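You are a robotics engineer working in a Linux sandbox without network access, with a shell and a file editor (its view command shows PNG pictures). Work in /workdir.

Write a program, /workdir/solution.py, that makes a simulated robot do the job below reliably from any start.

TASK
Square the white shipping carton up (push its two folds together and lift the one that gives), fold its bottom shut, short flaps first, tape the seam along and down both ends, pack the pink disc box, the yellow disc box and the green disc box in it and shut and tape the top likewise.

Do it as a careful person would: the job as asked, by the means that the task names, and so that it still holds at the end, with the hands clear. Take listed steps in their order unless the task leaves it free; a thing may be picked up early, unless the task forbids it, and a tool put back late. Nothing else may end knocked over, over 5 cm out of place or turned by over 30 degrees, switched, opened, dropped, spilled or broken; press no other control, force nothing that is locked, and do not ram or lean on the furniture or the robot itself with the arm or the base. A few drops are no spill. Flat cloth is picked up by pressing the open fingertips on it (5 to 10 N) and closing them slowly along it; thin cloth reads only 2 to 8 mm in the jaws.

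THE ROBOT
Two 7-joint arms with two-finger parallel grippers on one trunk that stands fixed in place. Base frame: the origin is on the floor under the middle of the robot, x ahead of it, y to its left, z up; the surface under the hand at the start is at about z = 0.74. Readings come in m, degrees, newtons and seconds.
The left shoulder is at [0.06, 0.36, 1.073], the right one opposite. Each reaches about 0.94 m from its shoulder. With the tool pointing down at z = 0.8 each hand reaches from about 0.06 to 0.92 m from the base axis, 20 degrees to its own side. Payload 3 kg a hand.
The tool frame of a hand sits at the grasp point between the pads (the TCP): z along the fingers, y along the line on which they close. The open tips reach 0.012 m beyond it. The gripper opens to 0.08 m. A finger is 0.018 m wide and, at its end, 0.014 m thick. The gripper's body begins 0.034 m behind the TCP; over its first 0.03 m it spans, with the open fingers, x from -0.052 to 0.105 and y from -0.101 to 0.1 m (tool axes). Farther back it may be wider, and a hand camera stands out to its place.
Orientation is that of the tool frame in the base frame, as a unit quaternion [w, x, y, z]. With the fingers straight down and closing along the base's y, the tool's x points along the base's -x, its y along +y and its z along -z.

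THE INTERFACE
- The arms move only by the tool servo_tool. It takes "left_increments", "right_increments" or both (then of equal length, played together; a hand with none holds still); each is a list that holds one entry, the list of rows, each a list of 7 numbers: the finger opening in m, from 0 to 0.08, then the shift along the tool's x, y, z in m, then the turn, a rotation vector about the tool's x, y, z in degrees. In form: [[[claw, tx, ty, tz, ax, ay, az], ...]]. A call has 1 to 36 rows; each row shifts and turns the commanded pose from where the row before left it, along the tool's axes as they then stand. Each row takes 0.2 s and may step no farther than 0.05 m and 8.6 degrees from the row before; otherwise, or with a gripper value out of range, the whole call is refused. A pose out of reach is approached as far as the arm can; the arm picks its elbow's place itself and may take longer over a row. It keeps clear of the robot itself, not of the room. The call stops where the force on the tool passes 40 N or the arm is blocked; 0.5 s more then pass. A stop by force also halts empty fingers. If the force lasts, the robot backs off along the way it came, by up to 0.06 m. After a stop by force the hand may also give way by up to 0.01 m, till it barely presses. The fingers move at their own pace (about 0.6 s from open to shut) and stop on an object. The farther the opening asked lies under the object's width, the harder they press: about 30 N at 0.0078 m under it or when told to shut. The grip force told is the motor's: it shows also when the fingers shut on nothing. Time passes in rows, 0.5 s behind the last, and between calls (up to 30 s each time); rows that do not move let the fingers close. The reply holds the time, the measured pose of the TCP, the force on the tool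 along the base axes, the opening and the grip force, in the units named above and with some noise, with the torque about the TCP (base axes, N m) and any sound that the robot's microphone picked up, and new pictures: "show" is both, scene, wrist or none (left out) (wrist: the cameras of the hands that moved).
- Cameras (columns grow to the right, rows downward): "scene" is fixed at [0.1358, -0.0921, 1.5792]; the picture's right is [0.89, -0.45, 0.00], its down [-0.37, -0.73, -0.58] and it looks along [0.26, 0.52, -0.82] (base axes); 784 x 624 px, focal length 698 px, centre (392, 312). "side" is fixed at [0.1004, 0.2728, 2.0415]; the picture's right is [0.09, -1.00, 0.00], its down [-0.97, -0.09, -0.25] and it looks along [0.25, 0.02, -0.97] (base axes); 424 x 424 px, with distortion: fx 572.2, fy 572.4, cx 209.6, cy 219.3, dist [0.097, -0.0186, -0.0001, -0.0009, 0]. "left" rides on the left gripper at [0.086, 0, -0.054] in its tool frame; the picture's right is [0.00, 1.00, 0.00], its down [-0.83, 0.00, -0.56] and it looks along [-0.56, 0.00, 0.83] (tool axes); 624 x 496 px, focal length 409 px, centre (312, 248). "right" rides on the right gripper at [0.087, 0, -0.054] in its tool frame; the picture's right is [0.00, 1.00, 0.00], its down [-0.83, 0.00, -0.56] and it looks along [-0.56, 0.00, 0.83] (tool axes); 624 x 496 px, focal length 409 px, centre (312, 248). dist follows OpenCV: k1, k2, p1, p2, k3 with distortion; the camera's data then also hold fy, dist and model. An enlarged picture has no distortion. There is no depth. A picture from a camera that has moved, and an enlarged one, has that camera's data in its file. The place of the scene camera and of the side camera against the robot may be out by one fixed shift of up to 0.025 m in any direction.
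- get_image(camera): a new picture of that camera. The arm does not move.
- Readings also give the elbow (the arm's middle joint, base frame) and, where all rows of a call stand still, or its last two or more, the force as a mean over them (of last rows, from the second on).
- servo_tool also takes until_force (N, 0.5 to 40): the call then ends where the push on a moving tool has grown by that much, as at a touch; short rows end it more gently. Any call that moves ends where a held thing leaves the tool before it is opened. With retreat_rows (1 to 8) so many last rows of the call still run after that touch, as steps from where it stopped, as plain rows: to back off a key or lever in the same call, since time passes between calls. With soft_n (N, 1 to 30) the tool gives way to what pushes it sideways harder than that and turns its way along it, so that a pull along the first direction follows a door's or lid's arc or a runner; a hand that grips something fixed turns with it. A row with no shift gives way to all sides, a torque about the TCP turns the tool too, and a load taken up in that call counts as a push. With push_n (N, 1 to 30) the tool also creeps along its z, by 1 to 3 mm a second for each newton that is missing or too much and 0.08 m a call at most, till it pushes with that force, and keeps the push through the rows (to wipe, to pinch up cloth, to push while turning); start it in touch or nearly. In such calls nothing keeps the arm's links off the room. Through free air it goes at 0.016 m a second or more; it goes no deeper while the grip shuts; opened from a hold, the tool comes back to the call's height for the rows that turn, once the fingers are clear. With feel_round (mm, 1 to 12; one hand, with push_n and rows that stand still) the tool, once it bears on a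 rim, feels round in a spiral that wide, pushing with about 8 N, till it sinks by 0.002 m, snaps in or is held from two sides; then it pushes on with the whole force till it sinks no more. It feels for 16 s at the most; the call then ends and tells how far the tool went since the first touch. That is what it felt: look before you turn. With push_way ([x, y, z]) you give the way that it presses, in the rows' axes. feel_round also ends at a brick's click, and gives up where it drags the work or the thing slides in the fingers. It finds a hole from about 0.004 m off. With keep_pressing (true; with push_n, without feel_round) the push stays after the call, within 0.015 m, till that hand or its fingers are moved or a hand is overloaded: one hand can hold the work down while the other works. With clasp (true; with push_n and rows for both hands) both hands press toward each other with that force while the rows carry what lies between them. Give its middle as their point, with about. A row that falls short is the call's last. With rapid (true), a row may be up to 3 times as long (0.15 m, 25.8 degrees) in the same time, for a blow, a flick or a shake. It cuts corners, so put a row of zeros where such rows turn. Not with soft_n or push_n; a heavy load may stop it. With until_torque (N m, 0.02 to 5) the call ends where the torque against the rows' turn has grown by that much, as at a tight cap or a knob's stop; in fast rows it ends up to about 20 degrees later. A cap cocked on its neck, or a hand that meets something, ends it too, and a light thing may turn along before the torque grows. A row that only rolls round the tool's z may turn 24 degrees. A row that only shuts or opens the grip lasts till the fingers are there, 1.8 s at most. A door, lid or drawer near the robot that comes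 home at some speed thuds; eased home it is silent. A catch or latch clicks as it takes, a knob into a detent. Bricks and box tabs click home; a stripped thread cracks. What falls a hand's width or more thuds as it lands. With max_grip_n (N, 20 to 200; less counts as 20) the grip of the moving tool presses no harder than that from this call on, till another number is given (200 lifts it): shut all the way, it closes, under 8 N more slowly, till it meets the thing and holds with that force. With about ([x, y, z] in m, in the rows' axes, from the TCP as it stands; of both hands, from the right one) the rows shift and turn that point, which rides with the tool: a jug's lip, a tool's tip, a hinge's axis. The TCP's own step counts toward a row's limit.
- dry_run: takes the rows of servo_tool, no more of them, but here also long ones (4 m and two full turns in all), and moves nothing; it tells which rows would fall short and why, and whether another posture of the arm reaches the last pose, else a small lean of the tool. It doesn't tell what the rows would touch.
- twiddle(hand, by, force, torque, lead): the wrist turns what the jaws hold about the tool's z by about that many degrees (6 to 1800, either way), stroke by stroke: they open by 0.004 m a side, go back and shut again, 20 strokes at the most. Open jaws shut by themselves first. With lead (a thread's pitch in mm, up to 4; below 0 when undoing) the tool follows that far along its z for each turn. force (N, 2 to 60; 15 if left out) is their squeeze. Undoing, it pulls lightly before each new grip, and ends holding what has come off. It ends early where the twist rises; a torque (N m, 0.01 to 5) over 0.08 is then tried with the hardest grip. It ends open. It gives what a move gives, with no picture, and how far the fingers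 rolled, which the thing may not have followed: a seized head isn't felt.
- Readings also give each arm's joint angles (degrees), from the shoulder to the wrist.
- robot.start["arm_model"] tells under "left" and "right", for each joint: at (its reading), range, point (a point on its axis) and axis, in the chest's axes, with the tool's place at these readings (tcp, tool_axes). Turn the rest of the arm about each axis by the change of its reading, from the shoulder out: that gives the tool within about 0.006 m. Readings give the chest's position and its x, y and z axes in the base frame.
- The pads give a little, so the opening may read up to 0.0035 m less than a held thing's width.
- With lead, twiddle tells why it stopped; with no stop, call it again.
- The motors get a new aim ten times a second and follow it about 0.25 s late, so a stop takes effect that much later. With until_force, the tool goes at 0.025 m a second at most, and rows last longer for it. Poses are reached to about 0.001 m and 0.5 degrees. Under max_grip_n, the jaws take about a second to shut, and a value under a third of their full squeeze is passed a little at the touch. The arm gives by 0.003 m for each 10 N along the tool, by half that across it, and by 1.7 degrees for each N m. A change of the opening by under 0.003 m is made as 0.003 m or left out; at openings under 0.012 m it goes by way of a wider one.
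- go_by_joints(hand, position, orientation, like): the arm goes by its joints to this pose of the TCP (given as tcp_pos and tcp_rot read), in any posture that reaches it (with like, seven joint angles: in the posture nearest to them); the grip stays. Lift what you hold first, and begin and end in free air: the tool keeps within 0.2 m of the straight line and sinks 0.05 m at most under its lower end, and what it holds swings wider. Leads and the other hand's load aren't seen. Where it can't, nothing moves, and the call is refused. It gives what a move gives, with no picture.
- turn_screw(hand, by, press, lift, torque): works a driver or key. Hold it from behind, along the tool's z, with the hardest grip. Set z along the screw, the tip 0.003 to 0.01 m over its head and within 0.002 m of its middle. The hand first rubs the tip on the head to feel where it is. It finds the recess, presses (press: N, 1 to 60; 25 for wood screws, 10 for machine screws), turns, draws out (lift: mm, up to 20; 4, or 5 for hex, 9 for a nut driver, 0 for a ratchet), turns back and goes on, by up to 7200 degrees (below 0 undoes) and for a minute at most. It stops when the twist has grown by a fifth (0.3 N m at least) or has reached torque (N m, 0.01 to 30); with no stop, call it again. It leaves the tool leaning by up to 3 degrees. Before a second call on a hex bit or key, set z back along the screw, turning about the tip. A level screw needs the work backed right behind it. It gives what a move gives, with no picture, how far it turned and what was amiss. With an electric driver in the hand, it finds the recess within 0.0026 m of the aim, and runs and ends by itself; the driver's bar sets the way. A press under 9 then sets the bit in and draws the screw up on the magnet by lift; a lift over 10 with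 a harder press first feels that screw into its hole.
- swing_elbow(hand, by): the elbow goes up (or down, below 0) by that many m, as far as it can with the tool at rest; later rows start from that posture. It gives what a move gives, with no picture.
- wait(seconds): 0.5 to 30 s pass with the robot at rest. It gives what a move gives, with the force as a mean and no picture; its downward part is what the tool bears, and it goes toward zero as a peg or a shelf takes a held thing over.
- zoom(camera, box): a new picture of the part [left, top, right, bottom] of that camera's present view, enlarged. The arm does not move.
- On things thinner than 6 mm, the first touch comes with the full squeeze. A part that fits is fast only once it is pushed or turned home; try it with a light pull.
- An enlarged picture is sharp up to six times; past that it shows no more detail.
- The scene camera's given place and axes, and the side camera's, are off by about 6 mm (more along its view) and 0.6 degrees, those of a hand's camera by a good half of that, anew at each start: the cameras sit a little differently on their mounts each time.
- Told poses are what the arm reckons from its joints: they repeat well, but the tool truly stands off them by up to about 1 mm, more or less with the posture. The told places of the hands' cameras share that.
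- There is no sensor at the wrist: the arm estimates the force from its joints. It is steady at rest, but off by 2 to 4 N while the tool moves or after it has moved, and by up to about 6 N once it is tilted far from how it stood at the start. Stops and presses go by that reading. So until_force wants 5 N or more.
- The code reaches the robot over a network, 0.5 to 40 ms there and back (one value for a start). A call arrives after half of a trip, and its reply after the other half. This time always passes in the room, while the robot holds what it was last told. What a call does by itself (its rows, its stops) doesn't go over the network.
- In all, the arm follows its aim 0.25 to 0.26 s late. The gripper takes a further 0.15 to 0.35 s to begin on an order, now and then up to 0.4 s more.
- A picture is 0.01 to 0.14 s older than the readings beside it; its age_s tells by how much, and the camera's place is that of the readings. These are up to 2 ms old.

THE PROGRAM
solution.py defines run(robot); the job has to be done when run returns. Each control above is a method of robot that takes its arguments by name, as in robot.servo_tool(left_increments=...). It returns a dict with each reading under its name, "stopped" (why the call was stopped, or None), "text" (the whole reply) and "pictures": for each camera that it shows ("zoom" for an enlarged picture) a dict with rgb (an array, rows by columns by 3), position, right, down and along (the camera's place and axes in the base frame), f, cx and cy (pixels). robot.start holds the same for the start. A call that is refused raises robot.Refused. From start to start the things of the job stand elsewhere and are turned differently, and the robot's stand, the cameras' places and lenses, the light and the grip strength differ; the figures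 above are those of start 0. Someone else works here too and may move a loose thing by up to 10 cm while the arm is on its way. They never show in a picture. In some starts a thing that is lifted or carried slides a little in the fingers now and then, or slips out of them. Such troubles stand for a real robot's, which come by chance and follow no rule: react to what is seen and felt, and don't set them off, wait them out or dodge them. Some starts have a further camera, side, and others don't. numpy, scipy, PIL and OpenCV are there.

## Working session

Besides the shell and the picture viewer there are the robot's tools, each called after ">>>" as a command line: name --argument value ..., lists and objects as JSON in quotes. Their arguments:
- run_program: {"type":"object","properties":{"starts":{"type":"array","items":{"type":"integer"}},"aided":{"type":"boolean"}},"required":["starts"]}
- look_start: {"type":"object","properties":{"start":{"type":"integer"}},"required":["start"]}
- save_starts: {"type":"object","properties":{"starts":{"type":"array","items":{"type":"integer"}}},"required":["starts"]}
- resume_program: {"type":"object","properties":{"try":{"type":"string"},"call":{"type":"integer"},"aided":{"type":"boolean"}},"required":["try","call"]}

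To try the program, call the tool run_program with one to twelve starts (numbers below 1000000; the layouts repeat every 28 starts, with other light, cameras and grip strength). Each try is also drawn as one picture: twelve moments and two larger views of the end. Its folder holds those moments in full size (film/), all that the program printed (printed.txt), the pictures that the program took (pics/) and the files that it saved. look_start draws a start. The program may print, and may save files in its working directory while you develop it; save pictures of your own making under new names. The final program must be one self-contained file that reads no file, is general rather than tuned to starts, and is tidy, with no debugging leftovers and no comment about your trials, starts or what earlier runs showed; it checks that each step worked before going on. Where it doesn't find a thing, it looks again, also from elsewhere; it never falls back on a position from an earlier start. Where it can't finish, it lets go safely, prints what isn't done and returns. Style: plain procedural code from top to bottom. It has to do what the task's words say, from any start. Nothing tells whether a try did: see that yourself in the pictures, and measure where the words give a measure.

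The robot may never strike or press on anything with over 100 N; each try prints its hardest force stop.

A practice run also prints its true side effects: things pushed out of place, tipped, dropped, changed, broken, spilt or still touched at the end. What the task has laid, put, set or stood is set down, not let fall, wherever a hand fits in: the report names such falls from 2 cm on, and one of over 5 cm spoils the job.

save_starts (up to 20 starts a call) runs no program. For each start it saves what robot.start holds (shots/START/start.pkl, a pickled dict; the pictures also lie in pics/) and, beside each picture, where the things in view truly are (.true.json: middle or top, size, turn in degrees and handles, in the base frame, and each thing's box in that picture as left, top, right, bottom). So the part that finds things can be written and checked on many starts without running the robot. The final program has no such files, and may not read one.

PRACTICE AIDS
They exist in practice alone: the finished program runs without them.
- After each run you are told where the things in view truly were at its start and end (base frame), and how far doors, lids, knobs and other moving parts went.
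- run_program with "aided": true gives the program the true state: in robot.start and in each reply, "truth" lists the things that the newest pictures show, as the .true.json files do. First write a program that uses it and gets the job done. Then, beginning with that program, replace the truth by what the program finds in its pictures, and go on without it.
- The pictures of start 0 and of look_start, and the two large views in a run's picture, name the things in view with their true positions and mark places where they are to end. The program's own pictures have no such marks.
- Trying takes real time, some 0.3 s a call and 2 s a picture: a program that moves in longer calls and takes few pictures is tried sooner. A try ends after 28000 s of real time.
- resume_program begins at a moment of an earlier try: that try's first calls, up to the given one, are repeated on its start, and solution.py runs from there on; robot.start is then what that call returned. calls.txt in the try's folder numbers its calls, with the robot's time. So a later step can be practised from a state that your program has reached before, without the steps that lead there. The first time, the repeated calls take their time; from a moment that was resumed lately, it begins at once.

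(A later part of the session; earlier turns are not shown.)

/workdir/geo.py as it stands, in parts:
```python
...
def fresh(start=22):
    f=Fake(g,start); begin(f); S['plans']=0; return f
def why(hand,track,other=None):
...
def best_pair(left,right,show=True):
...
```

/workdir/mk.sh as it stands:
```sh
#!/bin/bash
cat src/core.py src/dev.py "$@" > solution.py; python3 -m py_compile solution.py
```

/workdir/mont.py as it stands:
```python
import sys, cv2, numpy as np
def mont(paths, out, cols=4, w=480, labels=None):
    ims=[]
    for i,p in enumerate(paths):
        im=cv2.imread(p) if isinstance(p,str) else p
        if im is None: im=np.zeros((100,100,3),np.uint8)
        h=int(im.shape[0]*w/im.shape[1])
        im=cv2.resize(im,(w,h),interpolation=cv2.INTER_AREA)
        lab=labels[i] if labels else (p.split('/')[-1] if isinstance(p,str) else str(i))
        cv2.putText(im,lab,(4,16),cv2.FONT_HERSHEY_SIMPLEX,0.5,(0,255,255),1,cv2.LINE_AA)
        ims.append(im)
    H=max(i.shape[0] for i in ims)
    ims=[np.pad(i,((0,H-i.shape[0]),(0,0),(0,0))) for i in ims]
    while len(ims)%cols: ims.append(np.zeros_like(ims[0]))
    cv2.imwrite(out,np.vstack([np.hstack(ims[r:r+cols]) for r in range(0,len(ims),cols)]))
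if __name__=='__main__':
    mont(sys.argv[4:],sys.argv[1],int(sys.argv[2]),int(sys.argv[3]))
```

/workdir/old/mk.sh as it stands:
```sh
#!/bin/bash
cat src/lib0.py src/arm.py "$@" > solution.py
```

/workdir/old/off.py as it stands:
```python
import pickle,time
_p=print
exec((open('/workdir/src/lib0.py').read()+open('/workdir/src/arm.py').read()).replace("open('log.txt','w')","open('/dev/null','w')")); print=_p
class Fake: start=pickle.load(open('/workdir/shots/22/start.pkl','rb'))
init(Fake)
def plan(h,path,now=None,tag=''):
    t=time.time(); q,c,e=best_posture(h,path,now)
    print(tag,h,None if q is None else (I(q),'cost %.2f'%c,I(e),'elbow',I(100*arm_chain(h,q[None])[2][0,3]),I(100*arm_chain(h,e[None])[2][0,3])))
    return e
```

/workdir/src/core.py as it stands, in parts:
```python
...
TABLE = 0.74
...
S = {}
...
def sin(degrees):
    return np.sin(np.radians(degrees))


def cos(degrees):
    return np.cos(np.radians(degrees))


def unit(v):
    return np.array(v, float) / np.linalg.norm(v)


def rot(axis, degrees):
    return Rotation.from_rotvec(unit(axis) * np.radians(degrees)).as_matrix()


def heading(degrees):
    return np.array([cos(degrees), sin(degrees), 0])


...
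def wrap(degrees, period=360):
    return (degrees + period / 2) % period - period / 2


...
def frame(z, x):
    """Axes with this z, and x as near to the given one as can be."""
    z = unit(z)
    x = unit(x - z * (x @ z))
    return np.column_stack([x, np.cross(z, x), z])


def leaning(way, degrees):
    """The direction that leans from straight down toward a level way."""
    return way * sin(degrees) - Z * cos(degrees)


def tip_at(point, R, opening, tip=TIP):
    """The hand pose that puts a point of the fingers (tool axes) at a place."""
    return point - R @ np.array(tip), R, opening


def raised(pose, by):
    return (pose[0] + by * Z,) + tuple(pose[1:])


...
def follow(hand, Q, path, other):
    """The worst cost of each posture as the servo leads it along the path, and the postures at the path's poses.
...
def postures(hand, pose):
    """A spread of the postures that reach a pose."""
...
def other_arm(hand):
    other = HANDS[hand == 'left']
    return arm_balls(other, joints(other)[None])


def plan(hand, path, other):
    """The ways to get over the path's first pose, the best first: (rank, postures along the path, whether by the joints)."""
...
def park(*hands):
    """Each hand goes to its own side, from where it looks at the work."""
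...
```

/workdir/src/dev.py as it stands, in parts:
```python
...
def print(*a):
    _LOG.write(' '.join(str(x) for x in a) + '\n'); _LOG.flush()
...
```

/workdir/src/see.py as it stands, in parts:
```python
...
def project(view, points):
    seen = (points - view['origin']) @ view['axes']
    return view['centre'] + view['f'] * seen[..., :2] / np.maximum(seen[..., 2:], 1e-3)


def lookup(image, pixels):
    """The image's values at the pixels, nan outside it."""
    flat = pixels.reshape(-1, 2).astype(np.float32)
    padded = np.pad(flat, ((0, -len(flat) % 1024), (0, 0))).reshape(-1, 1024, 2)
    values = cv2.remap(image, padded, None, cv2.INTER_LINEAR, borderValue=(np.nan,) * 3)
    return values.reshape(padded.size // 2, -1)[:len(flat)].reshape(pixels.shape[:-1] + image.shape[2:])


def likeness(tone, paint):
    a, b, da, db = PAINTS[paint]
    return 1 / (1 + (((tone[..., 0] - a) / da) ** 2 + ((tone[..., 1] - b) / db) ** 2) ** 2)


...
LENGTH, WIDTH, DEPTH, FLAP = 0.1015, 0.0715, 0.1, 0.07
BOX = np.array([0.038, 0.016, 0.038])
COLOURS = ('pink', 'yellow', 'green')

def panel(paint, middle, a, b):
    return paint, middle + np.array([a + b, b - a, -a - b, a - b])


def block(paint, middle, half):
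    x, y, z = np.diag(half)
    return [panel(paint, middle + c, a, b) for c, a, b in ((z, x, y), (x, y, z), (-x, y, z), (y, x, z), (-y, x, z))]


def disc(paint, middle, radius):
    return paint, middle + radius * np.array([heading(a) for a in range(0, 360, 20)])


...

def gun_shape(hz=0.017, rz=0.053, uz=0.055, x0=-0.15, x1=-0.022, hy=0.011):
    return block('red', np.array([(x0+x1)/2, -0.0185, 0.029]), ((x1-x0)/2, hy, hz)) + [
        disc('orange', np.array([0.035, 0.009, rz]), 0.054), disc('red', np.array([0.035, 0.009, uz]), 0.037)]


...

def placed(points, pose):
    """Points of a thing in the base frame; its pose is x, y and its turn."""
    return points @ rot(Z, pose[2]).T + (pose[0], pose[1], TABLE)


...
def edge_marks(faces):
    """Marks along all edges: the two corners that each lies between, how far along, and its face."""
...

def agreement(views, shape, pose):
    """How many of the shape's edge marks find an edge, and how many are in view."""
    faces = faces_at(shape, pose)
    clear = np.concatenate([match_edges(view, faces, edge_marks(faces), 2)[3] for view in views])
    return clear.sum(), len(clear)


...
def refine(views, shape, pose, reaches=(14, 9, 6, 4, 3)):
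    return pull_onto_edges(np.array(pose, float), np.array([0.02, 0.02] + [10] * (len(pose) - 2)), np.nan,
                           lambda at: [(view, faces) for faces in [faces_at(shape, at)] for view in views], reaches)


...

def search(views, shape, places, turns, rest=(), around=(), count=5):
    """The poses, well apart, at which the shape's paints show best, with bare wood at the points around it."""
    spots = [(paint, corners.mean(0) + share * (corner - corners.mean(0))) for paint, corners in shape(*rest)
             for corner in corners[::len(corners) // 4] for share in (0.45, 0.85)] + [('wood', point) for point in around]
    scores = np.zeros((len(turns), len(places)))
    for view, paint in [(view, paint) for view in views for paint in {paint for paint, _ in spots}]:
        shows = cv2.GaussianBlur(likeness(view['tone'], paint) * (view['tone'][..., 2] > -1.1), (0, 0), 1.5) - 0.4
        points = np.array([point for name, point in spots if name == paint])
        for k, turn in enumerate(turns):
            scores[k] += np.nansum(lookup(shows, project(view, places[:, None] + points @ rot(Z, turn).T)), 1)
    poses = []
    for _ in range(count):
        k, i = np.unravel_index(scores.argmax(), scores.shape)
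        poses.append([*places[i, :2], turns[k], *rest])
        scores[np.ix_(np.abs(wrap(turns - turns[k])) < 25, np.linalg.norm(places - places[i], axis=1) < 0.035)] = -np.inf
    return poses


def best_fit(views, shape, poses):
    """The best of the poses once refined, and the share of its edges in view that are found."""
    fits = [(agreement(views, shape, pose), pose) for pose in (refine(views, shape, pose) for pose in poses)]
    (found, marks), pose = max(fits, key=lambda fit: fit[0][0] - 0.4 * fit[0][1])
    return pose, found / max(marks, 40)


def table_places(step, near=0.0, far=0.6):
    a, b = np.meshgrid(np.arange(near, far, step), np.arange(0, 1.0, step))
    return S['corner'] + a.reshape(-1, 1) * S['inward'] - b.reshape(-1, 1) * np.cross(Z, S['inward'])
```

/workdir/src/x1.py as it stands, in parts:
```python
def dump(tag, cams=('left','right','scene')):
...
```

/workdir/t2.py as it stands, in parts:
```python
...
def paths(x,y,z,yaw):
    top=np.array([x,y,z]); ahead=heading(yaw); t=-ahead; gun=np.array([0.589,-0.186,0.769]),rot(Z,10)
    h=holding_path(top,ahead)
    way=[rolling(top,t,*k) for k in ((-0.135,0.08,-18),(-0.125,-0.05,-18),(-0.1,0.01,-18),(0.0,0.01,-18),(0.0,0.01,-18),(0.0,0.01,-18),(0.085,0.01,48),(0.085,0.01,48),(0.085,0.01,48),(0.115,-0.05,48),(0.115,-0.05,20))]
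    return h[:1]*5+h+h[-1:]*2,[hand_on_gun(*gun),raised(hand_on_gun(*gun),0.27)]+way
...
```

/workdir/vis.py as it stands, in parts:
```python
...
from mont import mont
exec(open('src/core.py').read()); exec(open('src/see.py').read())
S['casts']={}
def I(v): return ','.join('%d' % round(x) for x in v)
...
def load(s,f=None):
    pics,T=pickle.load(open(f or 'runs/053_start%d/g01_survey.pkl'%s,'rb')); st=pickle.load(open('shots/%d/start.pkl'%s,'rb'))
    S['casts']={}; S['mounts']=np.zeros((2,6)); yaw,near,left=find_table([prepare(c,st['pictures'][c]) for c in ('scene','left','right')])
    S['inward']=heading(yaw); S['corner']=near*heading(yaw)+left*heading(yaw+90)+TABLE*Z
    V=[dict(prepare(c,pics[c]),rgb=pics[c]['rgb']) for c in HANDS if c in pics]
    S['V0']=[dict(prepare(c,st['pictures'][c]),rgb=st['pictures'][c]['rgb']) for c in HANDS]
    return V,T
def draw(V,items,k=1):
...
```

View /workdir/v/a.png

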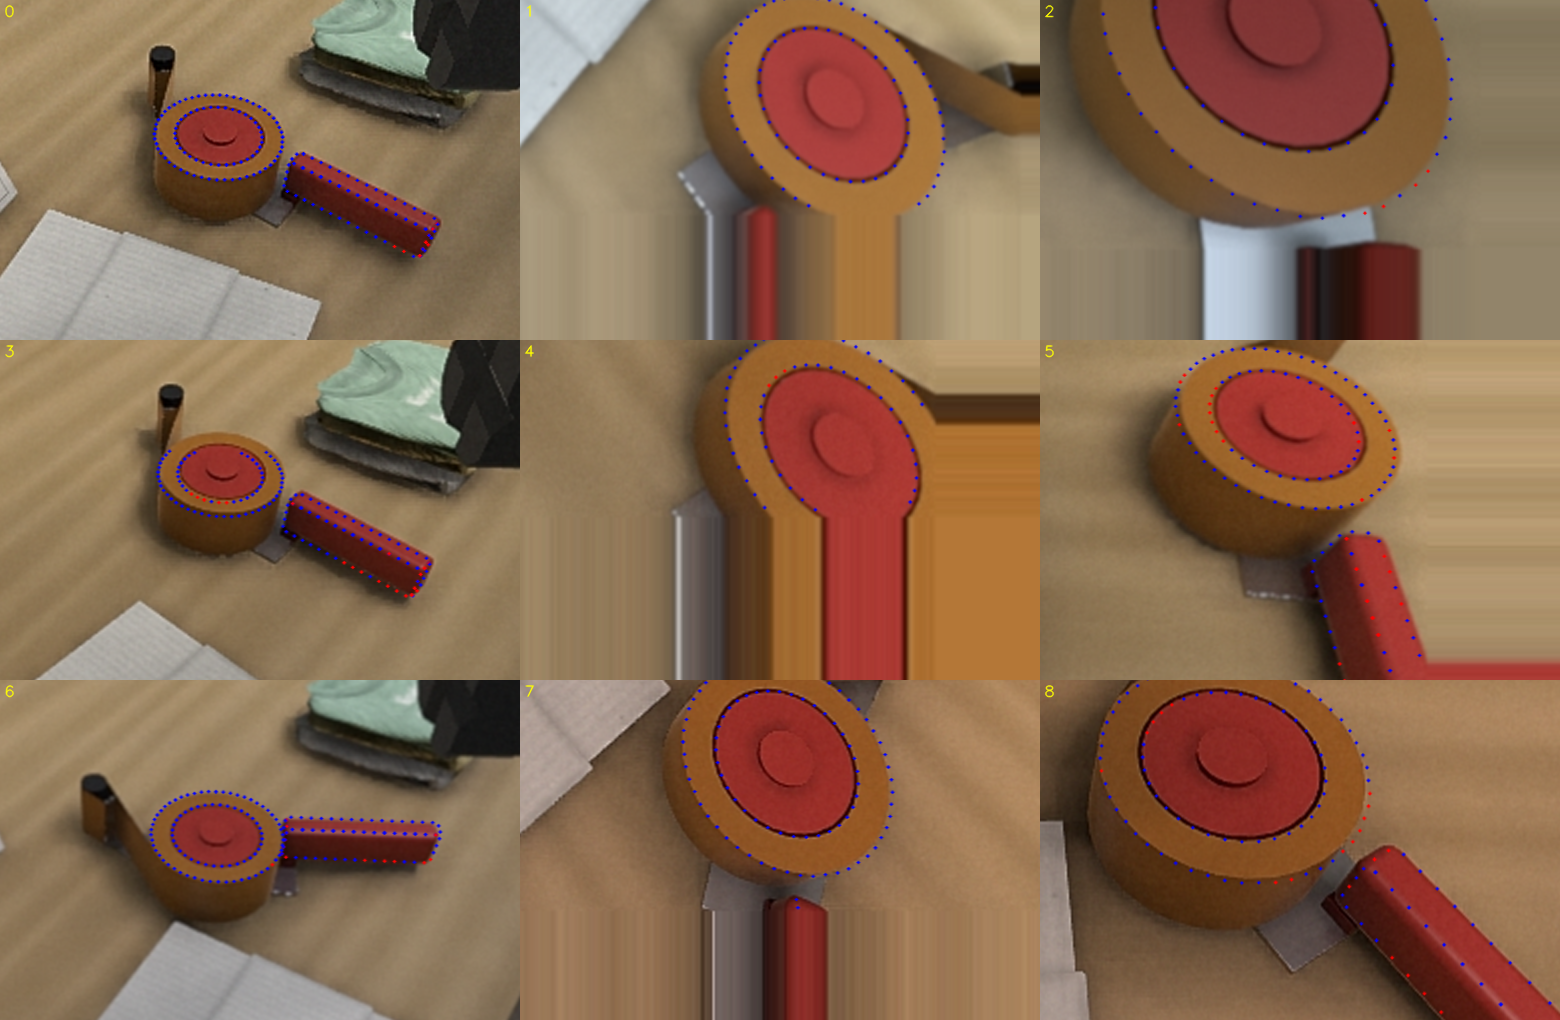

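```bash
cd /workdir; python3 - <<'E'
s=open('src/see.py').read()
i=s.index("def gun_shape"); j=s.index('def placed')
s=s[:i]+'''def gun_shape():
    """The handle, the tape roll and its hub. The gun's x points from the handle to the roller."""
    return block('red', np.array([-0.087, -0.018, 0.0285]), (0.065, 0.0095, 0.016)) + [
        disc('orange', HUB, 0.0545), disc('red', HUB + 0.001 * Z, 0.037)]


def leaflet_shape():
    up = 0.1485 * (cos(63) * X + sin(63) * Z)
    return [panel('white', up, up, 0.21 * Y)]


def flat_shape():
    """The flat carton's upper layer: the short wall on the left, the long one on the right, and their flaps."""
    return [panel('white', np.array([x, y, z]), deep * X, (half - 0.003 * (x != 0)) * Y)
            for y, z, half in ((0.1003, 0.0086, 0.07), (-0.07, 0.0115, 0.1003))
            for x, deep in ((-0.085, 0.035), (0, 0.05), (0.085, 0.035))]


def carton_shape(lying, shut):
    """The opened carton, standing or lying with its mouth toward -x, its other end shut or not.
    Its pose goes on with its skew and with how far the mouth's flaps are folded in: the short ones, then the long ones."""
    def shape(skew, *angles):
        if lying:
            mouth, long, wide = -X, rot(X, -skew) @ Z, Y
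            rim = LENGTH * long[2] * Z + DEPTH / 2 * mouth
        else:
            mouth, long, wide = Z, X, heading(90 - skew)
            rim = (DEPTH + (0.001 if shut else FLAP)) * Z
        faces = [panel('white', rim - DEPTH * mouth, LENGTH * long, WIDTH * wide)] * shut
        walls = [(k * LENGTH * long, WIDTH * wide, 0.0035) for k in (1, -1)] + [(k * WIDTH * wide, LENGTH * long, 0) for k in (1, -1)]
        for (out, side, drop), angle in zip(walls, angles):
            inward, narrow = -unit(out - unit(side) * (out @ unit(side))), side - 0.0042 * unit(side)
            flap = FLAP / 2 * (cos(angle) * mouth + sin(angle) * inward)
            faces += [panel('white', rim + out - (DEPTH + drop) / 2 * mouth, (DEPTH - drop) / 2 * mouth, side),
                      panel('white', rim + out - drop * mouth + flap, flap, narrow)]
            faces += [panel('white', rim + out - (DEPTH + FLAP / 2) * mouth, FLAP / 2 * mouth, narrow)] * (not shut)
        return faces
    return shape


'''+s[j:]
s=s.replace("COLOURS = (","HUB = np.array([0.0375, 0.0095, 0.0525])\nCOLOURS = (")
i=s.index("def search"); j=s.index('def best_fit')
s=s[:i]+'''def spots_on(faces):
    return [(paint, corners.mean(0) + share * (corner - corners.mean(0)))
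            for paint, corners in faces for corner in corners[::len(corners) // 4] for share in (0.45, 0.85)]


def search(views, spots, places, turns, count=5):
    """The places and turns, well apart, at which a thing's spots (paint, point) show their paints best."""
    scores = np.zeros((len(turns), len(places)))
    for view, paint in [(view, paint) for view in views for paint in {paint for paint, _ in spots}]:
        shows = cv2.GaussianBlur(likeness(view['tone'], paint) * (view['tone'][..., 2] > -1.5), (0, 0), 1.5) - 0.3
        points = np.array([point for name, point in spots if name == paint])
        for k, turn in enumerate(turns):
            scores[k] += np.nansum(lookup(shows, project(view, places[:, None] + points @ rot(Z, turn).T)), 1)
    poses = []
    for _ in range(count):
        k, i = np.unravel_index(scores.argmax(), scores.shape)
        poses.append([*places[i, :2], turns[k]])
        scores[np.ix_(np.abs(wrap(turns - turns[k])) < 25, np.linalg.norm(places - places[i], axis=1) < 0.035)] = -np.inf
    return poses


'''+s[j:]
s=s.replace('''def agreement(views, shape, pose):
    """How many of the shape's edge marks find an edge, and how many are in view."""''','''def agreement(views, shape, pose, reach=2):
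    """A score for how well the shape's edges in view lie on edges, and the share of them that do."""''').replace("edge_marks(faces), 2)","edge_marks(faces), reach)").replace("return clear.sum(), len(clear)","return (clear - 0.45).sum(), clear.sum() / max(len(clear), 30)")
i=s.index("def best_fit"); j=s.index('def table_places')
s=s[:i]+'''def best_fit(views, shape, poses):
    return max((refine(views, shape, pose) for pose in poses), key=lambda pose: agreement(views, shape, pose))


def fit_flaps(views, shape, pose):
    """Tries each flap at all its angles, the long ones first, as they cover the others."""
    for k in (6, 7, 4, 5):
        tries = [np.r_[pose[:k], angle, pose[k + 1:]] for angle in np.r_[pose[k], -80:91:7]]
        pose = max(tries, key=lambda at: agreement(views, shape, at, 4)[0] - 0.03 * abs(at[k] - pose[k]))
    return refine(views, shape, pose, (6, 4, 3))


'''+s[j:]
open('src/see.py','w').write(s)
E
cat > t4.py <<'E'
from vis import *
ims=[]
cases=[('040_start22/g01_long',0,0,(85,85,52,52)),('040_start22/g02_taped',0,0,(90,90,90,90)),('045_start22/g02_lying',1,1,(0,0,0,0)),('045_start22/g03_upright',0,1,(0,0,0,0)),
('046_start22/g02_spread',0,1,(0,0,-58,-58)),('046_start22/g03_packed',0,1,(0,0,-58,-58)),('047_start22/g02_short2',0,1,(50,50,-58,-58)),('047_start22/g03_long2',0,1,(85,85,46,46)),('050_start22/g02_taped2',0,1,(90,90,90,90))]
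for f,ly,sh,ang in cases:
    V,T=load(22,'runs/%s.pkl'%f); shape=carton_shape(ly,sh); t=time.time()
    H=search(V,spots_on(shape(0,*ang)),table_places(0.015,0.05,0.35),np.arange(-90,90,10)); t1=time.time()-t
    p=best_fit(V,shape,[h+[0,*ang] for h in H]); p2=fit_flaps(V,shape,p)
    C=np.array(T['C']['centre']); 
    back=np.array(T['C back wall']['centre']) if 'C back wall' in T else np.array([*(2*np.array(T['C inside']['top'])-C)[:2],0])
    print(f[12:],'%.1f %.1f'%(t1,time.time()-t),I((p2[:2]-((C+back)/2)[:2])*1e3),'yaw %.1f/%d'%(p2[2],T['C']['yaw']),I(p2[3:]),'%d %.2f'%agreement(V,shape,p2),
      ' '.join('%s=%d'%(''.join(w[0] for w in k.split()[1:]),t['now']) for k,t in T.items() if k!='boxes' and 'now' in t and abs(t['now'])>2))
    if f[16:] in('lying','short2','long'): ims+=draw(V,[(shape,p2)])
mont(ims,'v/a.png',3,560)
E
python3 t4.py
```

```text
g01_long 0.1 0.8 15,2 yaw 4.2/-176 -9,8,93,49,50 -43 0.40 fbf=52 bbf=52 rbf=87 bw=90 rw=89 lbf=87 lw=89
g02_taped 0.2 0.9 151,83 yaw 49.1/-176 7,-9,-13,69,76 -144 0.21 fbf=90 rbf=90 bbf=90 bw=90 lbf=90 rw=89 lw=89
g02_lying 0.1 0.7 1,3 yaw 5.6/-85 0,-2,9,-2,14 -24 0.40 rw=89 rbf=89 bw=90 fbf=90 bbf=90
g03_upright 0.1 0.7 18,0 yaw 0.9/0 -10,39,-2,-3,1 -36 0.41 bw=90 lw=89
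g02_spread 0.1 0.8 54,0 yaw 0.8/0 -1,73,-49,-57,-56 -11 0.43 btf=-58 ftf=-57 bw=90 lw=89
g03_packed 0.1 0.8 -1,2 yaw 0.3/0 -3,1,5,-53,-60 43 0.50 btf=-58 ftf=-57 bw=90 lw=89
g02_short2 0.1 0.9 4,0 yaw 1.2/1 -1,60,47,-55,-57 35 0.50 btf=-58 ftf=-57 ltf=60 rtf=60 bw=90 lw=89
g03_long2 0.1 0.8 4,-1 yaw 1.4/1 0,86,75,44,44 50 0.53 btf=45 ftf=46 ltf=87 rtf=87 bw=90 lw=89
g02_taped2 0.1 0.8 2,0 yaw 1.2/1 -1,74,-8,112,113 3 0.46 btf=90 ltf=89 ftf=90 rtf=89 bw=90 lw=89
```

View /workdir/v/a.png

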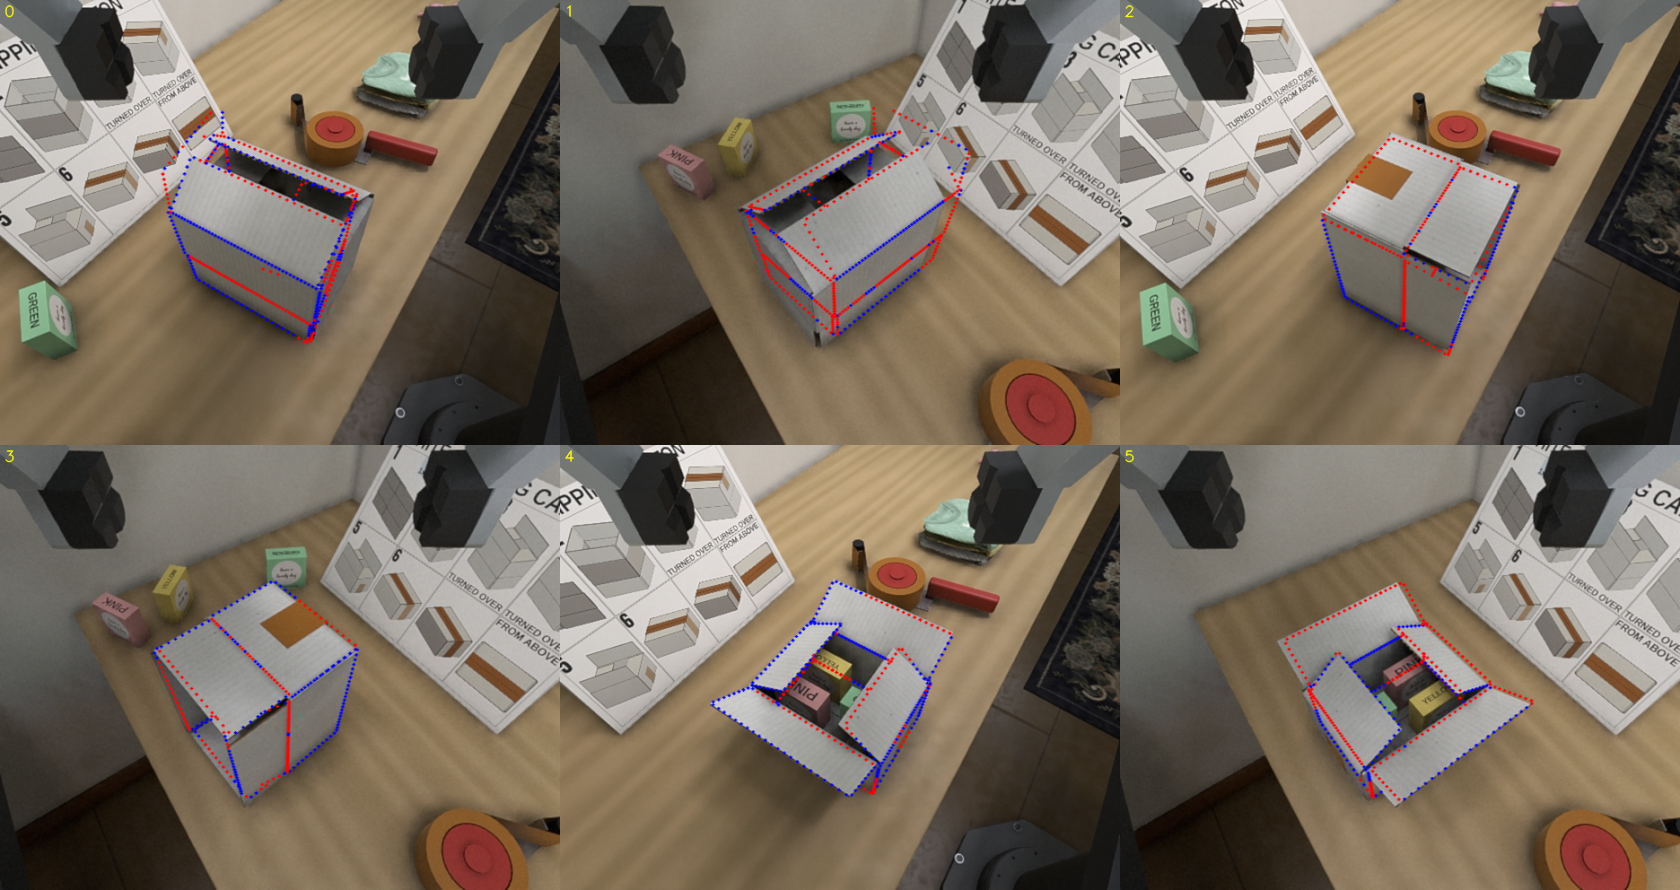

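```bash
cd /workdir; cp src/job.py old/job1.py; cat > src/paths.py <<'E'


# ---------------------------------------------------------------- the hands' paths, for a carton that lies or stands at a pose

def smooth(keys, steps):
    """The rows of keys, with so many put between them that no column changes by more than its step."""
    keys, rows = np.array(keys, float), []
    for a, b in zip(keys, keys[1:]):
        count = max(1, int(np.ceil((np.abs(b - a) / steps).max())))
        rows += [a + (b - a) * (i + 1) / count for i in range(count)]
    return [keys[0]] + rows


def site(pose, height=0.0):
    """The point so high over a pose, and the ways ahead and to the left there."""
    return placed(height * Z, pose), heading(pose[2]), heading(pose[2] + 90)


def rim_height(packed):
    return DEPTH + (0.001 if packed else FLAP)


def fold_poses(flat, opened, lean, squeeze, shift):
    """Both hands on the folds, the sleeve opened and its lower long wall leaning by so many degrees on the edge that stays down."""
    middle, _, left = site(flat)
    apex = middle + (shift - 0.03) * left
    first = apex + (0.2 * cos(lean) - squeeze / 2) * left + (0.2 * sin(lean) + 0.004) * Z
    second = apex - (0.14 * cos(opened - lean) - squeeze / 2) * left + (0.14 * sin(opened - lean) + 0.003) * Z
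    return (tip_at(first, frame(leaning(-left, max(0, opened - lean - 22)), -left), 0.04, (0.009, 0, 0.0085)),
            tip_at(second, frame(leaning(left, max(0, lean - 48)), -left), 0.04, (-0.009, 0, 0.005)))


def fold_paths(flat, keys, steps=(4, 3, 0.0033, 0.01)):
    return [list(path) for path in zip(*(fold_poses(flat, *key) for key in smooth(keys, steps)))]


OPENING = [(2, 0, -0.02, 0), (2, 0, 0.02, 0), (6, 0, 0.026, 0), (12, 0, 0.022, 0), (20, 0, 0.016, 0), (45, 25, 0.01, 0),
           (90, 53, 0.004, 0.02), (128, 68, 0.003, 0.04)]
EASING = [OPENING[-1], (105, 72, 0.002, 0.1), (85, 72, 0, 0.12), (72, 70, -0.004, 0.12)]


def standing_path(lying, place, shut):
    """The right hand pinches a long flap of the lying carton, and turns it up about its middle on the way to its place."""
    middle, ahead, left = site(lying, LENGTH * cos(lying[3]))
    up = rot(ahead, -lying[3]) @ Z
    pinch = middle - WIDTH * left + 0.062 * up - (DEPTH / 2 + FLAP - 0.018) * ahead
    grip = frame(ahead * cos(25) - up * sin(25), up)

    def carried(share, height):
        turn = rot(Z, wrap(place[2] - lying[2]) * share) @ rot(left, 90 * share) @ rot(ahead, lying[3] * share)
        centre = middle + (site(place)[0] - middle) * share
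        return np.array([*centre[:2], TABLE + height]) + turn @ (pinch - middle), turn @ grip, 0.0

    def lowest(share):
        return LENGTH * cos(90 * share) + (rim_height(shut) - DEPTH / 2) * sin(90 * share)

    swing = [carried(0, lowest(0) + 0.025)] + [carried(s, lowest(s) + 0.025) for s in np.linspace(0.1, 1, 10)]
    return [(pinch - 0.05 * ahead, grip, 0.06), (pinch, grip, 0.06)] + swing + [carried(1, lowest(1))]


def short_flap_path(pose, packed, end, deepest):
    """Shut fingers behind the short flap at an end. The hand is turned so that its camera misses the long flap."""
    rim, ahead, _ = site(pose, rim_height(packed) - 0.0035)
    inward, path = -end * ahead, []
    aside = np.cross(inward, Z)
    for angle in range(-20, deepest + 1, 5):
        axes = rot(aside, 15 + 15 * np.clip(angle / 90, 0, 1)) @ frame(-Z, aside * cos(24) - inward * sin(24))
        flap, behind = sin(angle) * inward + cos(angle) * Z, sin(angle) * Z - cos(angle) * inward
        path.append(tip_at(rim - LENGTH * inward + 0.05 * flap + 0.016 * behind + 0.01 * aside, axes, 0.0, (0, 0, 0.003)))
    return path


LONG_FLAP_WAY = [(0.002, 0.069), (0.014, 0.061), (0.026, 0.05), (0.038, 0.035), (0.046, 0.022), (0.048, 0.0085)]
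SPREAD_FLAP_WAY = [(-0.09, 0.032), (-0.055, 0.032), (-0.035, 0.048), (-0.016, 0.062)]
SPREADING_WAY = [(0.017, 0.052), (0, 0.051), (-0.02, 0.045), (-0.035, 0.031), (-0.045, 0.01), (-0.045, -0.014)]


def long_flap_paths(pose, packed, spread):
    """The left hand's pose on the short flaps with its way from there, and each hand's way over its long flap."""
    rim, _, left = site(pose, rim_height(packed))
    way = (SPREAD_FLAP_WAY if spread else [(-0.03, 0.069)]) + LONG_FLAP_WAY
    lefts, rights = ([tip_at(rim + (WIDTH - inward) * out + height * Z, frame(leaning(-out, 45), out), 0.08)
                      for inward, height in way] for out in (left, -left))
    keeping = tip_at(rim + 0.038 * left - 0.006 * Z, frame(-Z, left), 0.08)
    return [keeping, raised(keeping, 0.1), raised(lefts[0], 0.11 - way[0][1])], lefts, rights


def spreading_paths(pose):
    rim, _, left = site(pose, rim_height(True))
    return [[tip_at(rim + (WIDTH - inward) * out + height * Z, frame(leaning(-out, 15), out), 0.0)
             for inward, height in SPREADING_WAY] for out in (left, -left)]


ROLLER = np.array([0.141, -0.0505, 0.029])
GRIP = np.array([-0.035, -0.0185, 0.031]), frame(leaning(X, 12), -X)
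DOWN = -0.048


def gun_grasp(gun, opening):
    return placed(GRIP[0], gun), rot(Z, gun[2]) @ GRIP[1], opening


def rolling(top, ahead, way, height, lean):
    """The hand pose that puts the roller's axle so far toward the seam's near end and so high over it, the gun leaning that way."""
    right = np.cross(ahead, Z)
    axes = rot(right, lean) @ np.column_stack([-Z, ahead, right])
    return top - way * ahead + height * Z + axes @ (GRIP[0] - ROLLER), axes @ GRIP[1], 0.0


def taping_path(pose, packed):
    """The right hand's way in outline, in step with holding_path."""
    top, ahead, _ = site(pose, rim_height(packed) + 0.0015)
    keys = [(-0.13, DOWN, -8), (-0.1, 0.01, -8)] + [(0, 0.01, -18)] * 6
    return [rolling(top, ahead, *key) for key in keys + [(0.1, 0.01, 36), (0.12, -0.01, 56), (0.115, DOWN, 56), (0.115, DOWN, 30)]]


def holding_path(pose, packed):
    """The left hand presses astride the seam at its near end, and later, out of the gun's way, beside the tape."""
    top, ahead, left = site(pose, rim_height(packed) - 0.0025)
    near = tip_at(top - 0.075 * ahead, frame(-Z, -ahead), 0.045)
    side = tip_at(top + 0.03 * ahead + 0.052 * left, frame(leaning(-left, 40), left), 0.05, (0.009, 0, 0.012))
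    return [near, raised(near, 0.06), (near[0] + 0.08 * Z + 0.17 * left + 0.02 * ahead, near[1], 0.05),
            (side[0] + 0.08 * Z + 0.08 * left,) + side[1:], raised(side, 0.02), side]


def clasp_poses(pose, place, tilt, lift, press):
    """Both hands with the edge of a pad on a long wall, as only the pads grip card; their other fingers are over the shut end.
    The carton is tilted toward its far end by so many degrees, and as far on its way to the place."""
    at = np.array(pose[:3]) + np.r_[np.subtract(place[:2], pose[:2]), wrap(place[2] - pose[2])] * tilt / 90
    middle, ahead, left = site(at, (DEPTH / 2 + FLAP) * cos(tilt) + (LENGTH + 0.0015) * sin(tilt) + lift)
    point, wrist = (rot(left, tilt) @ v for v in (0.022 * Z - 0.015 * ahead, sin(50) * Z - cos(50) * ahead))
    poses = []
    for inward in (-left, left):
        R = frame(inward * cos(33) - wrist * sin(33), np.cross(wrist, left))
        poses.append(tip_at(middle + point + (press - WIDTH - 0.0015) * inward, R, 0.08, (0, -0.04 * np.sign(R[:, 1] @ wrist), 0.012)))
    return poses


def tipping_paths(pose, place, press):
    keys = [(tilt, 0.006) for tilt in range(0, 91, 10)] + [(90, -0.001)]
    return [list(path) for path in zip(*(clasp_poses(pose, place, *key, press) for key in keys))]


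SLOTS = [(0.036, 0.027), (0.036, -0.027), (-0.036, 0)]
BOX_GRIP = 2 * BOX[2] - 0.005


def slot_pose(pose, slot):
    """The left hand holds a box, a little off its middle, on the carton's floor, with its camera inside the flaps."""
    return placed(np.array([*slot, 0.0062 + BOX_GRIP]), pose), frame(-Z, -np.sign(slot[0]) * heading(pose[2])), 0.0
E
cat > t4.py <<'E'
import os
os.system('./mk.sh src/see.py src/paths.py')
from geo import *
import time
f=fresh(22); S['wall']=(Y,0.55); S['place']=np.array([.56,.12,TABLE]); park('right','left')
p=[0.56,0.12,0]
h=holding_path(p,0); t=time.time()
print(best_pair(h[:1]*2+h+h[-1:]*4,taping_path(p,0)),time.time()-t)
for w in plan('left',h,other_arm('left')-5*Y)[:3]: print(round(w[0],1)); why('left',w[1])
E
python3 t4.py
```

```text
ranks 1.3 1.1
  l 45,-12,-15,128,-3,64,32        lim q4 46 wall up 70 low 412
  l 45,4,-16,139,2,37,28           lim q4 34 wall sh 122 low 274
  l 45,4,-16,139,2,37,28           lim q4 34 wall sh 122 low 274
  l 45,4,-16,139,2,37,28           lim q4 34 wall sh 122 low 274
  l 45,-3,-16,137,-1,46,30         lim q4 37 wall up 102 low 334
  l 36,-12,-26,142,-7,49,14        lim q4 31 wall el 48 low 354
  l 55,9,-56,125,55,64,-123        lim q4 48 wall t245 84 low 322
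  l 57,18,-49,125,68,59,-126       lim q4 48 wall sh 156 low 262
  l 56,21,-47,125,71,59,-129       lim q4 48 wall sh 162 low 242
  l 56,21,-47,125,71,59,-129       lim q4 48 wall sh 162 low 242
  l 56,21,-47,125,71,59,-129       lim q4 48 wall sh 162 low 242
  l 56,21,-47,125,71,59,-129       lim q4 48 wall sh 162 low 242
  l 56,21,-47,125,71,59,-129       lim q4 48 wall sh 162 low 242
  r 23,45,2,66,85,64,81            lim q7 38 wall tip 416 low 312 gap b13-hb 121
  r 23,50,3,68,87,63,74            lim q4 42 wall tip 416 low 246 gap hb-t15 115
  r 23,40,4,77,88,62,75            lim q7 44 wall tip 416 low 302 gap hb-t2 87
  r 24,30,6,94,92,62,77            lim q7 42 wall tip 416 low 304 gap hb-t2 29
  r 24,30,6,94,92,62,77            lim q7 42 wall tip 416 low 304 gap hb-t15 30
  r 24,30,6,94,92,62,77            lim q7 42 wall tip 416 low 304 gap tip-t15 161
  r 24,30,6,94,92,62,77            lim q7 42 wall tip 416 low 304 gap tip-t15 170
  r 24,30,6,94,92,62,77            lim q7 42 wall tip 416 low 304 gap hb-b0 89
  r 24,30,6,94,92,62,77            lim q7 42 wall tip 416 low 304 gap tip-b0 75
  r 34,-6,16,140,130,46,-1         lim q5 34 wall tip 416 low 312 gap hb-b6 114
  r 36,-5,20,149,149,52,-37        lim q5 14 wall tip 416 low 248 gap hb-f2 164
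  r 35,1,20,149,150,56,-42         lim q5 14 wall tip 416 low 210 gap hb-wr 187
  r 32,1,17,140,131,49,-1          lim q5 32 wall tip 416 low 263 gap hb-wr 135
2.3973562600643197 0.5356690883636475
1.3
  l 45,-12,-15,128,-3,64,32        lim q4 46 wall up 70 low 412
  l 45,4,-16,139,2,37,28           lim q4 34 wall sh 122 low 274
  l 45,-3,-16,137,-1,46,30         lim q4 37 wall up 102 low 334
  l 36,-12,-26,142,-7,49,14        lim q4 31 wall el 48 low 354
  l 55,9,-56,125,55,64,-123        lim q4 48 wall t245 84 low 322
  l 57,18,-49,125,68,59,-126       lim q4 48 wall sh 156 low 262
  l 56,21,-47,125,71,59,-129       lim q4 48 wall sh 162 low 242
1.4
  l 38,-11,-8,128,-2,64,31         lim q4 46 wall up 76 low 412
  l 38,4,-9,139,1,37,29            lim q4 34 wall sh 121 low 274
  l 38,-3,-9,137,-1,46,30          lim q4 37 wall up 104 low 334
  l 29,-12,-20,143,-5,49,13        lim q4 31 wall el 57 low 354
  l 43,7,-44,126,53,62,-122        lim q4 48 wall t245 84 low 322
  l 47,15,-38,126,65,56,-125       lim q4 48 wall sh 145 low 262
  l 46,18,-37,125,67,56,-127       lim q4 48 wall sh 150 low 242
1.4
  l 50,-12,-19,128,-4,64,33        lim q4 46 wall up 65 low 412
  l 50,4,-20,139,2,37,28           lim q4 34 wall sh 123 low 274
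  l 50,-3,-21,137,-2,46,31         lim q4 37 wall up 101 low 334
  l 40,-13,-31,142,-9,49,16        lim q4 31 wall el 42 low 354
  l 64,13,-66,125,58,67,-124       lim q4 48 wall t245 84 low 322
  l 64,22,-57,125,71,63,-127       lim q4 49 wall t245 164 low 262
  l 63,25,-55,125,74,63,-130       lim q4 49 wall t245 164 low 242
```

```bash
cd /workdir; cat > t5.py <<'E'
import os; os.environ['OMP_NUM_THREADS']='1'; os.environ['OPENBLAS_NUM_THREADS']='1'
from geo import *
from multiprocessing import Pool
import pickle
f=fresh(22); S['wall']=(Y,0.56); S['place']=np.array([.54,.12,TABLE]); park('right','left')
bp=lambda l,r:best_pair(l,r,False)
def one(h,path):
    w=plan(h,path,other_arm(h)); return w[0][0] if w else 99
def ranks(p):
    p=list(p); R={}
    l,r=fold_paths(p,OPENING+EASING); R['square']=bp(l[::6],r[::6])
    R['stand']=one('right',standing_path(p+[10],p,0)[::2])
    for k in (0,1):
        far,near=(short_flap_path(p,k,e,105)[::5] for e in (1,-1)); R['short%d'%k]=min(bp(far,near),bp(near,far))
        keep,l,r=long_flap_paths(p,k,k); R['long%d'%k]=bp(keep[:1]+keep+[l[0],l[-1]],r[:1]+r[-1:]*5)
        h=holding_path(p,k); R['tape%d'%k]=bp(h[:1]*2+h+h[-1:]*4,taping_path(p,k))
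    R['tip']=bp(*[q[::3] for q in tipping_paths(p,p,0)])
    R['spread']=bp(*[q[::5] for q in spreading_paths(p)])
    R['put']=max(one('left',[slot_pose(p,s)]) for s in SLOTS[1:])
    return R
xs=[.42,.46,.5,.54,.58,.62,.66]; ys=[.22,.14,.06,-.02]; As=[-15,0,15,30,45]
G=[(x,y,a) for x in xs for y in ys for a in As]
with Pool(2) as P: R=dict(zip(G,P.map(ranks,G)))
pickle.dump(R,open('v/ranks.pkl','wb'))
E
cat > t6.py <<'E'
import pickle
R=pickle.load(open('v/ranks.pkl','rb'))
xs=sorted({k[0] for k in R})[::-1]; ys=sorted({k[1] for k in R})[::-1]; As=sorted({k[2] for k in R})
names=list(next(iter(R.values())))
for grp in (names[:6],names[6:]):
    print('    '+''.join(n.ljust(len(ys)*(len(As)+1)+2) for n in grp))
    for x in xs: print('%.2f'%x,''.join(' '.join(''.join(str(int(R[x,y,a][n])) if R[x,y,a][n]<10 else '#' for a in As) for y in ys)+' | ' for n in grp))
E
time python3 t5.py; python3 t6.py
```

```text
    square                    stand                     short0                    long0                     tape0                     short1                    
0.66 222## 2225# 2224# 22374 | ##### ##### 0#### 01### | ###00 ###30 ####0 ####0 | 463## 0003# 1011# 4455# | ##### ##### 3#### 9#### | ###00 ###30 ####0 ####0 | 
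0.62 2227# 2223# 22434 22484 | ##### 3#### 00### 003## | ##100 ##100 ###00 ####0 | 4631# 0000# 2111# 55677 | ##### ##### #5### ##### | ##100 ##000 ###00 ####0 | 
0.58 2223# 22233 22334 22473 | ##### 21### 001## 002## | #7200 #2000 #4000 ###00 | 4630# 10001 32223 77778 | ##### #1### #5### #99## | #7200 #2000 #4000 ###00 | 
0.54 22233 22233 22334 22559 | ##### 201## 001## 002## | ##300 #2000 31000 #5100 | 46301 10000 32234 7777# | #8### #13## #56## #9### | ##300 #2000 41000 #5210 | 
0.50 22233 22233 22334 2254# | #7### 2002# 0014# 001## | #8310 72000 22000 85321 | 46301 20001 32335 87787 | ##### #12## #458# ##### | #8310 72000 32000 85321 | 
0.46 2223# 22334 22335 25336 | #63## 2002# 0003# 00### | #6310 12000 13000 44432 | 5641# 2001# 32233 76689 | ##8## ##23# #79## ##### | #6310 12000 22100 44532 | 
0.42 223## 223## 2233# 23337 | 9643# 1001# 0002# 00### | #5200 81000 11200 22442 | 674## 210## 2112# 7789# | ##8## ##2## ##### ##### | 95200 81000 11210 22442 | 
    long1                     tape1                     tip                       spread                    put                       
0.66 ##### 120## 2112# 5456# | ##### ##### 3#### 9#### | ##### #0### #0### #0### | 10### 1000# 00000 11123 | 00000 00000 43455 ##### | 
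0.62 ##### 2200# 2211# 6567# | ##### ##### #5### ##### | 82### 10### 000## 001## | 2008# 10000 00001 12235 | 00000 01111 65566 ##### | 
0.58 ###9# 3200# 4222# 8888# | ##### #1### #5### #99## | 92### 100## 100## 001## | 20007 10000 00001 23356 | 00000 12233 78999 ##### | 
0.54 ###9# 32001 43234 8777# | #8### #12## #46## #9### | #3### 200## 100## 001## | 20000 10000 00000 33444 | 00000 32234 9#### ##### | 
0.50 ##### 3200# 43235 87789 | ##### #12## #458# ##### | #3### #102# 200## 101#4 | 20000 10000 00000 33323 | 00000 54322 ##### ##### | 
0.46 ##### 321## 422## 8668# | ##8## ##2## #79## ##### | #4### #11## #11#3 102#4 | 20001 10000 00000 32135 | 00000 43321 ##### ##### | 
0.42 ##### 221## 311## 8789# | ##### ##### ##9## ##### | ##### ##### #22#2 #1#42 | 2111# 10001 00001 22346 | 00000 22212 ##### ##### | 
real	4m44.619s
user	9m3.854s
sys	0m5.857s
```

```bash
cd /workdir; cat > t4.py <<'E'
from geo import *
f=fresh(22); S['wall']=(Y,0.58)
far=np.full((1,18,3),9.)
def solo(h,path):
    Q=postures(h,path[0]); 
    if not len(Q): return 99,None
    c,t=follow(h,Q,path,far); k=c.argmin(); return c[k],t[k]
xs=[.66,.62,.58,.54,.5,.46,.42,.38]; ys=[.22,.14,.06,-.02]; As=[-30,-15,0,15,30,45,60]
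def show(name,fn):
    print(name)
    for x in xs: print('%.2f'%x,' '.join(''.join(str(int(v)) if v<10 else '#' for v in [fn([x,y,a]) for a in As]) for y in ys))
import sys
show('tape right alone',lambda p:solo('right',taping_path(p,1))[0])
for p in ([.58,.14,15],[.44,.14,0],[.44,.14,30]):
    c,t=solo('right',taping_path(p,1)); print(p,c); why('right',t[[0,1,2,8,9,10,11]])
E
python3 t4.py
```

```text
tape right alone
0.66 ####### ####### #0##### #08####
0.62 ####### ####### ##0#### #00####
0.58 ####### ##0#### ##0#### #100###
0.54 ##0#### ##00### ##00### ##000##
0.50 ####### ##00### ##000## ##1#00#
0.46 ###0### ###00## ##1000# ####000
0.42 ###01## ###00## ###1#01 #####00
0.38 ###00## ###000# #####00 #####00
[0.58, 0.14, 15] 99Traceback (most recent call last):
  File "/workdir/t4.py", line 15, in <module>
    c,t=solo('right',taping_path(p,1)); print(p,c); why('right',t[[0,1,2,8,9,10,11]])
                                                                ~^^^^^^^^^^^^^^^^^^^
TypeError: 'NoneType' object is not subscriptable
```

```bash
cd /workdir; cat > t4.py <<'E'
from geo import *
import time
f=fresh(22); S['wall']=(Y,0.54)
far=np.full((1,18,3),9.)
def solo(h,path):
    Q=postures(h,path[0]); 
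    if not len(Q): return 99
    return follow(h,Q,path,far)[0].min()
xs=[.62,.58,.54,.5,.46,.42,.38]; ys=[.24,.18,.12,.06]; As=[-30,-15,0,15,30]
def show(**F):
    print('     '+''.join(n.ljust(26) for n in F)); t=time.time()
    for x in xs: print('%.2f'%x,' | '.join(' '.join(''.join(str(int(v)) if v<10 else '#' for v in [fn([x,y,a]) for a in As]) for y in ys) for fn in F.values()))
    print(time.time()-t)
def ll(p):
    k,l,r=long_flap_paths(p,1,1); return solo('left',k+[l[0],l[-1]])
show(sqL=lambda p:solo('left',fold_paths(p,OPENING+EASING)[0][::8]),sqR=lambda p:solo('right',fold_paths(p,OPENING+EASING)[1][::8]),stand=lambda p:solo('right',standing_path(p+[0],p,1)[::3]),longL=ll)
show(tipL=lambda p:solo('left',tipping_paths(p,p,0)[0][::3]),tipR=lambda p:solo('right',tipping_paths(p,p,0)[1][::3]),hold=lambda p:solo('left',holding_path(p,1)),longR=lambda p:solo('right',long_flap_paths(p,1,1)[2][::9]))
E
python3 t4.py
```

```text
     sqL                       sqR                       stand                     longL                     
0.62 02420 00000 00000 00000 | 00001 00000 00000 00000 | 0#### 0#### 00### 000## | ##### 4###4 00100 00000
0.58 02420 00000 00000 0000# | 00000 00000 00000 00000 | 0#### 00### 000## 0000# | ##### 4###4 00100 00000
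0.54 02421 00000 00000 00001 | 00000 00000 00000 00000 | 00### 000## 0000# 0000# | ##### 4###4 00100 00000
0.50 02421 00001 00001 00001 | 00000 00000 00000 00000 | 000## 0000# 00001 0001# | ##### 4###4 00100 00000
0.46 02421 00002 00012 0001# | 00000 00000 00000 00000 | 0005# 00001 00002 00003 | ##### 4#### 0010# 0000#
0.42 0243# 0001# 0002# 000## | 00000 00000 00000 00000 | 0000# 00000 00002 00003 | ##### 4#### 0021# 0000#
0.38 024## 001## 001## 0012# | 00000 00000 00000 00000 | 00000 00001 00001 0000# | ##### 4#### 002## 000##
25.51454496383667
     tipL                      tipR                      hold                      longR                     
0.62 ##### #3046 #0000 #0000 | #00## #00## #00## #000# | 5#### 00220 00000 00000 | 00000 00000 00000 00000
0.58 ##### 33046 00000 00001 | #00## #001# #000# #000# | 5#### 00220 00000 00000 | 00000 00000 00000 00000
0.54 ##### 33046 00000 0000# | 0#00# 0100# 10008 #0000 | 5#### 00220 00000 00000 | 00000 00000 00000 00000
0.50 ##### 33046 0000# 0000# | 0#00# 0#000 1#000 11000 | 5#### 00220 00000 00000 | 00000 00000 00000 00000
0.46 ##### 3304# 0000# 0000# | 0#000 0#000 0#000 1#000 | 5#### 0022# 0000# 00000 | 00000 00000 00000 00000
0.42 ##### 331## 000## 0001# | 11000 1#000 1#000 ##000 | 5#### 003## 000## 0000# | 00000 00000 00000 00000
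0.38 ##### 33### 00### 001## | 11100 #1100 ##000 ##000 | ##### 11### 00### 000## | 00000 00000 00000 00000
21.819620370864868
```

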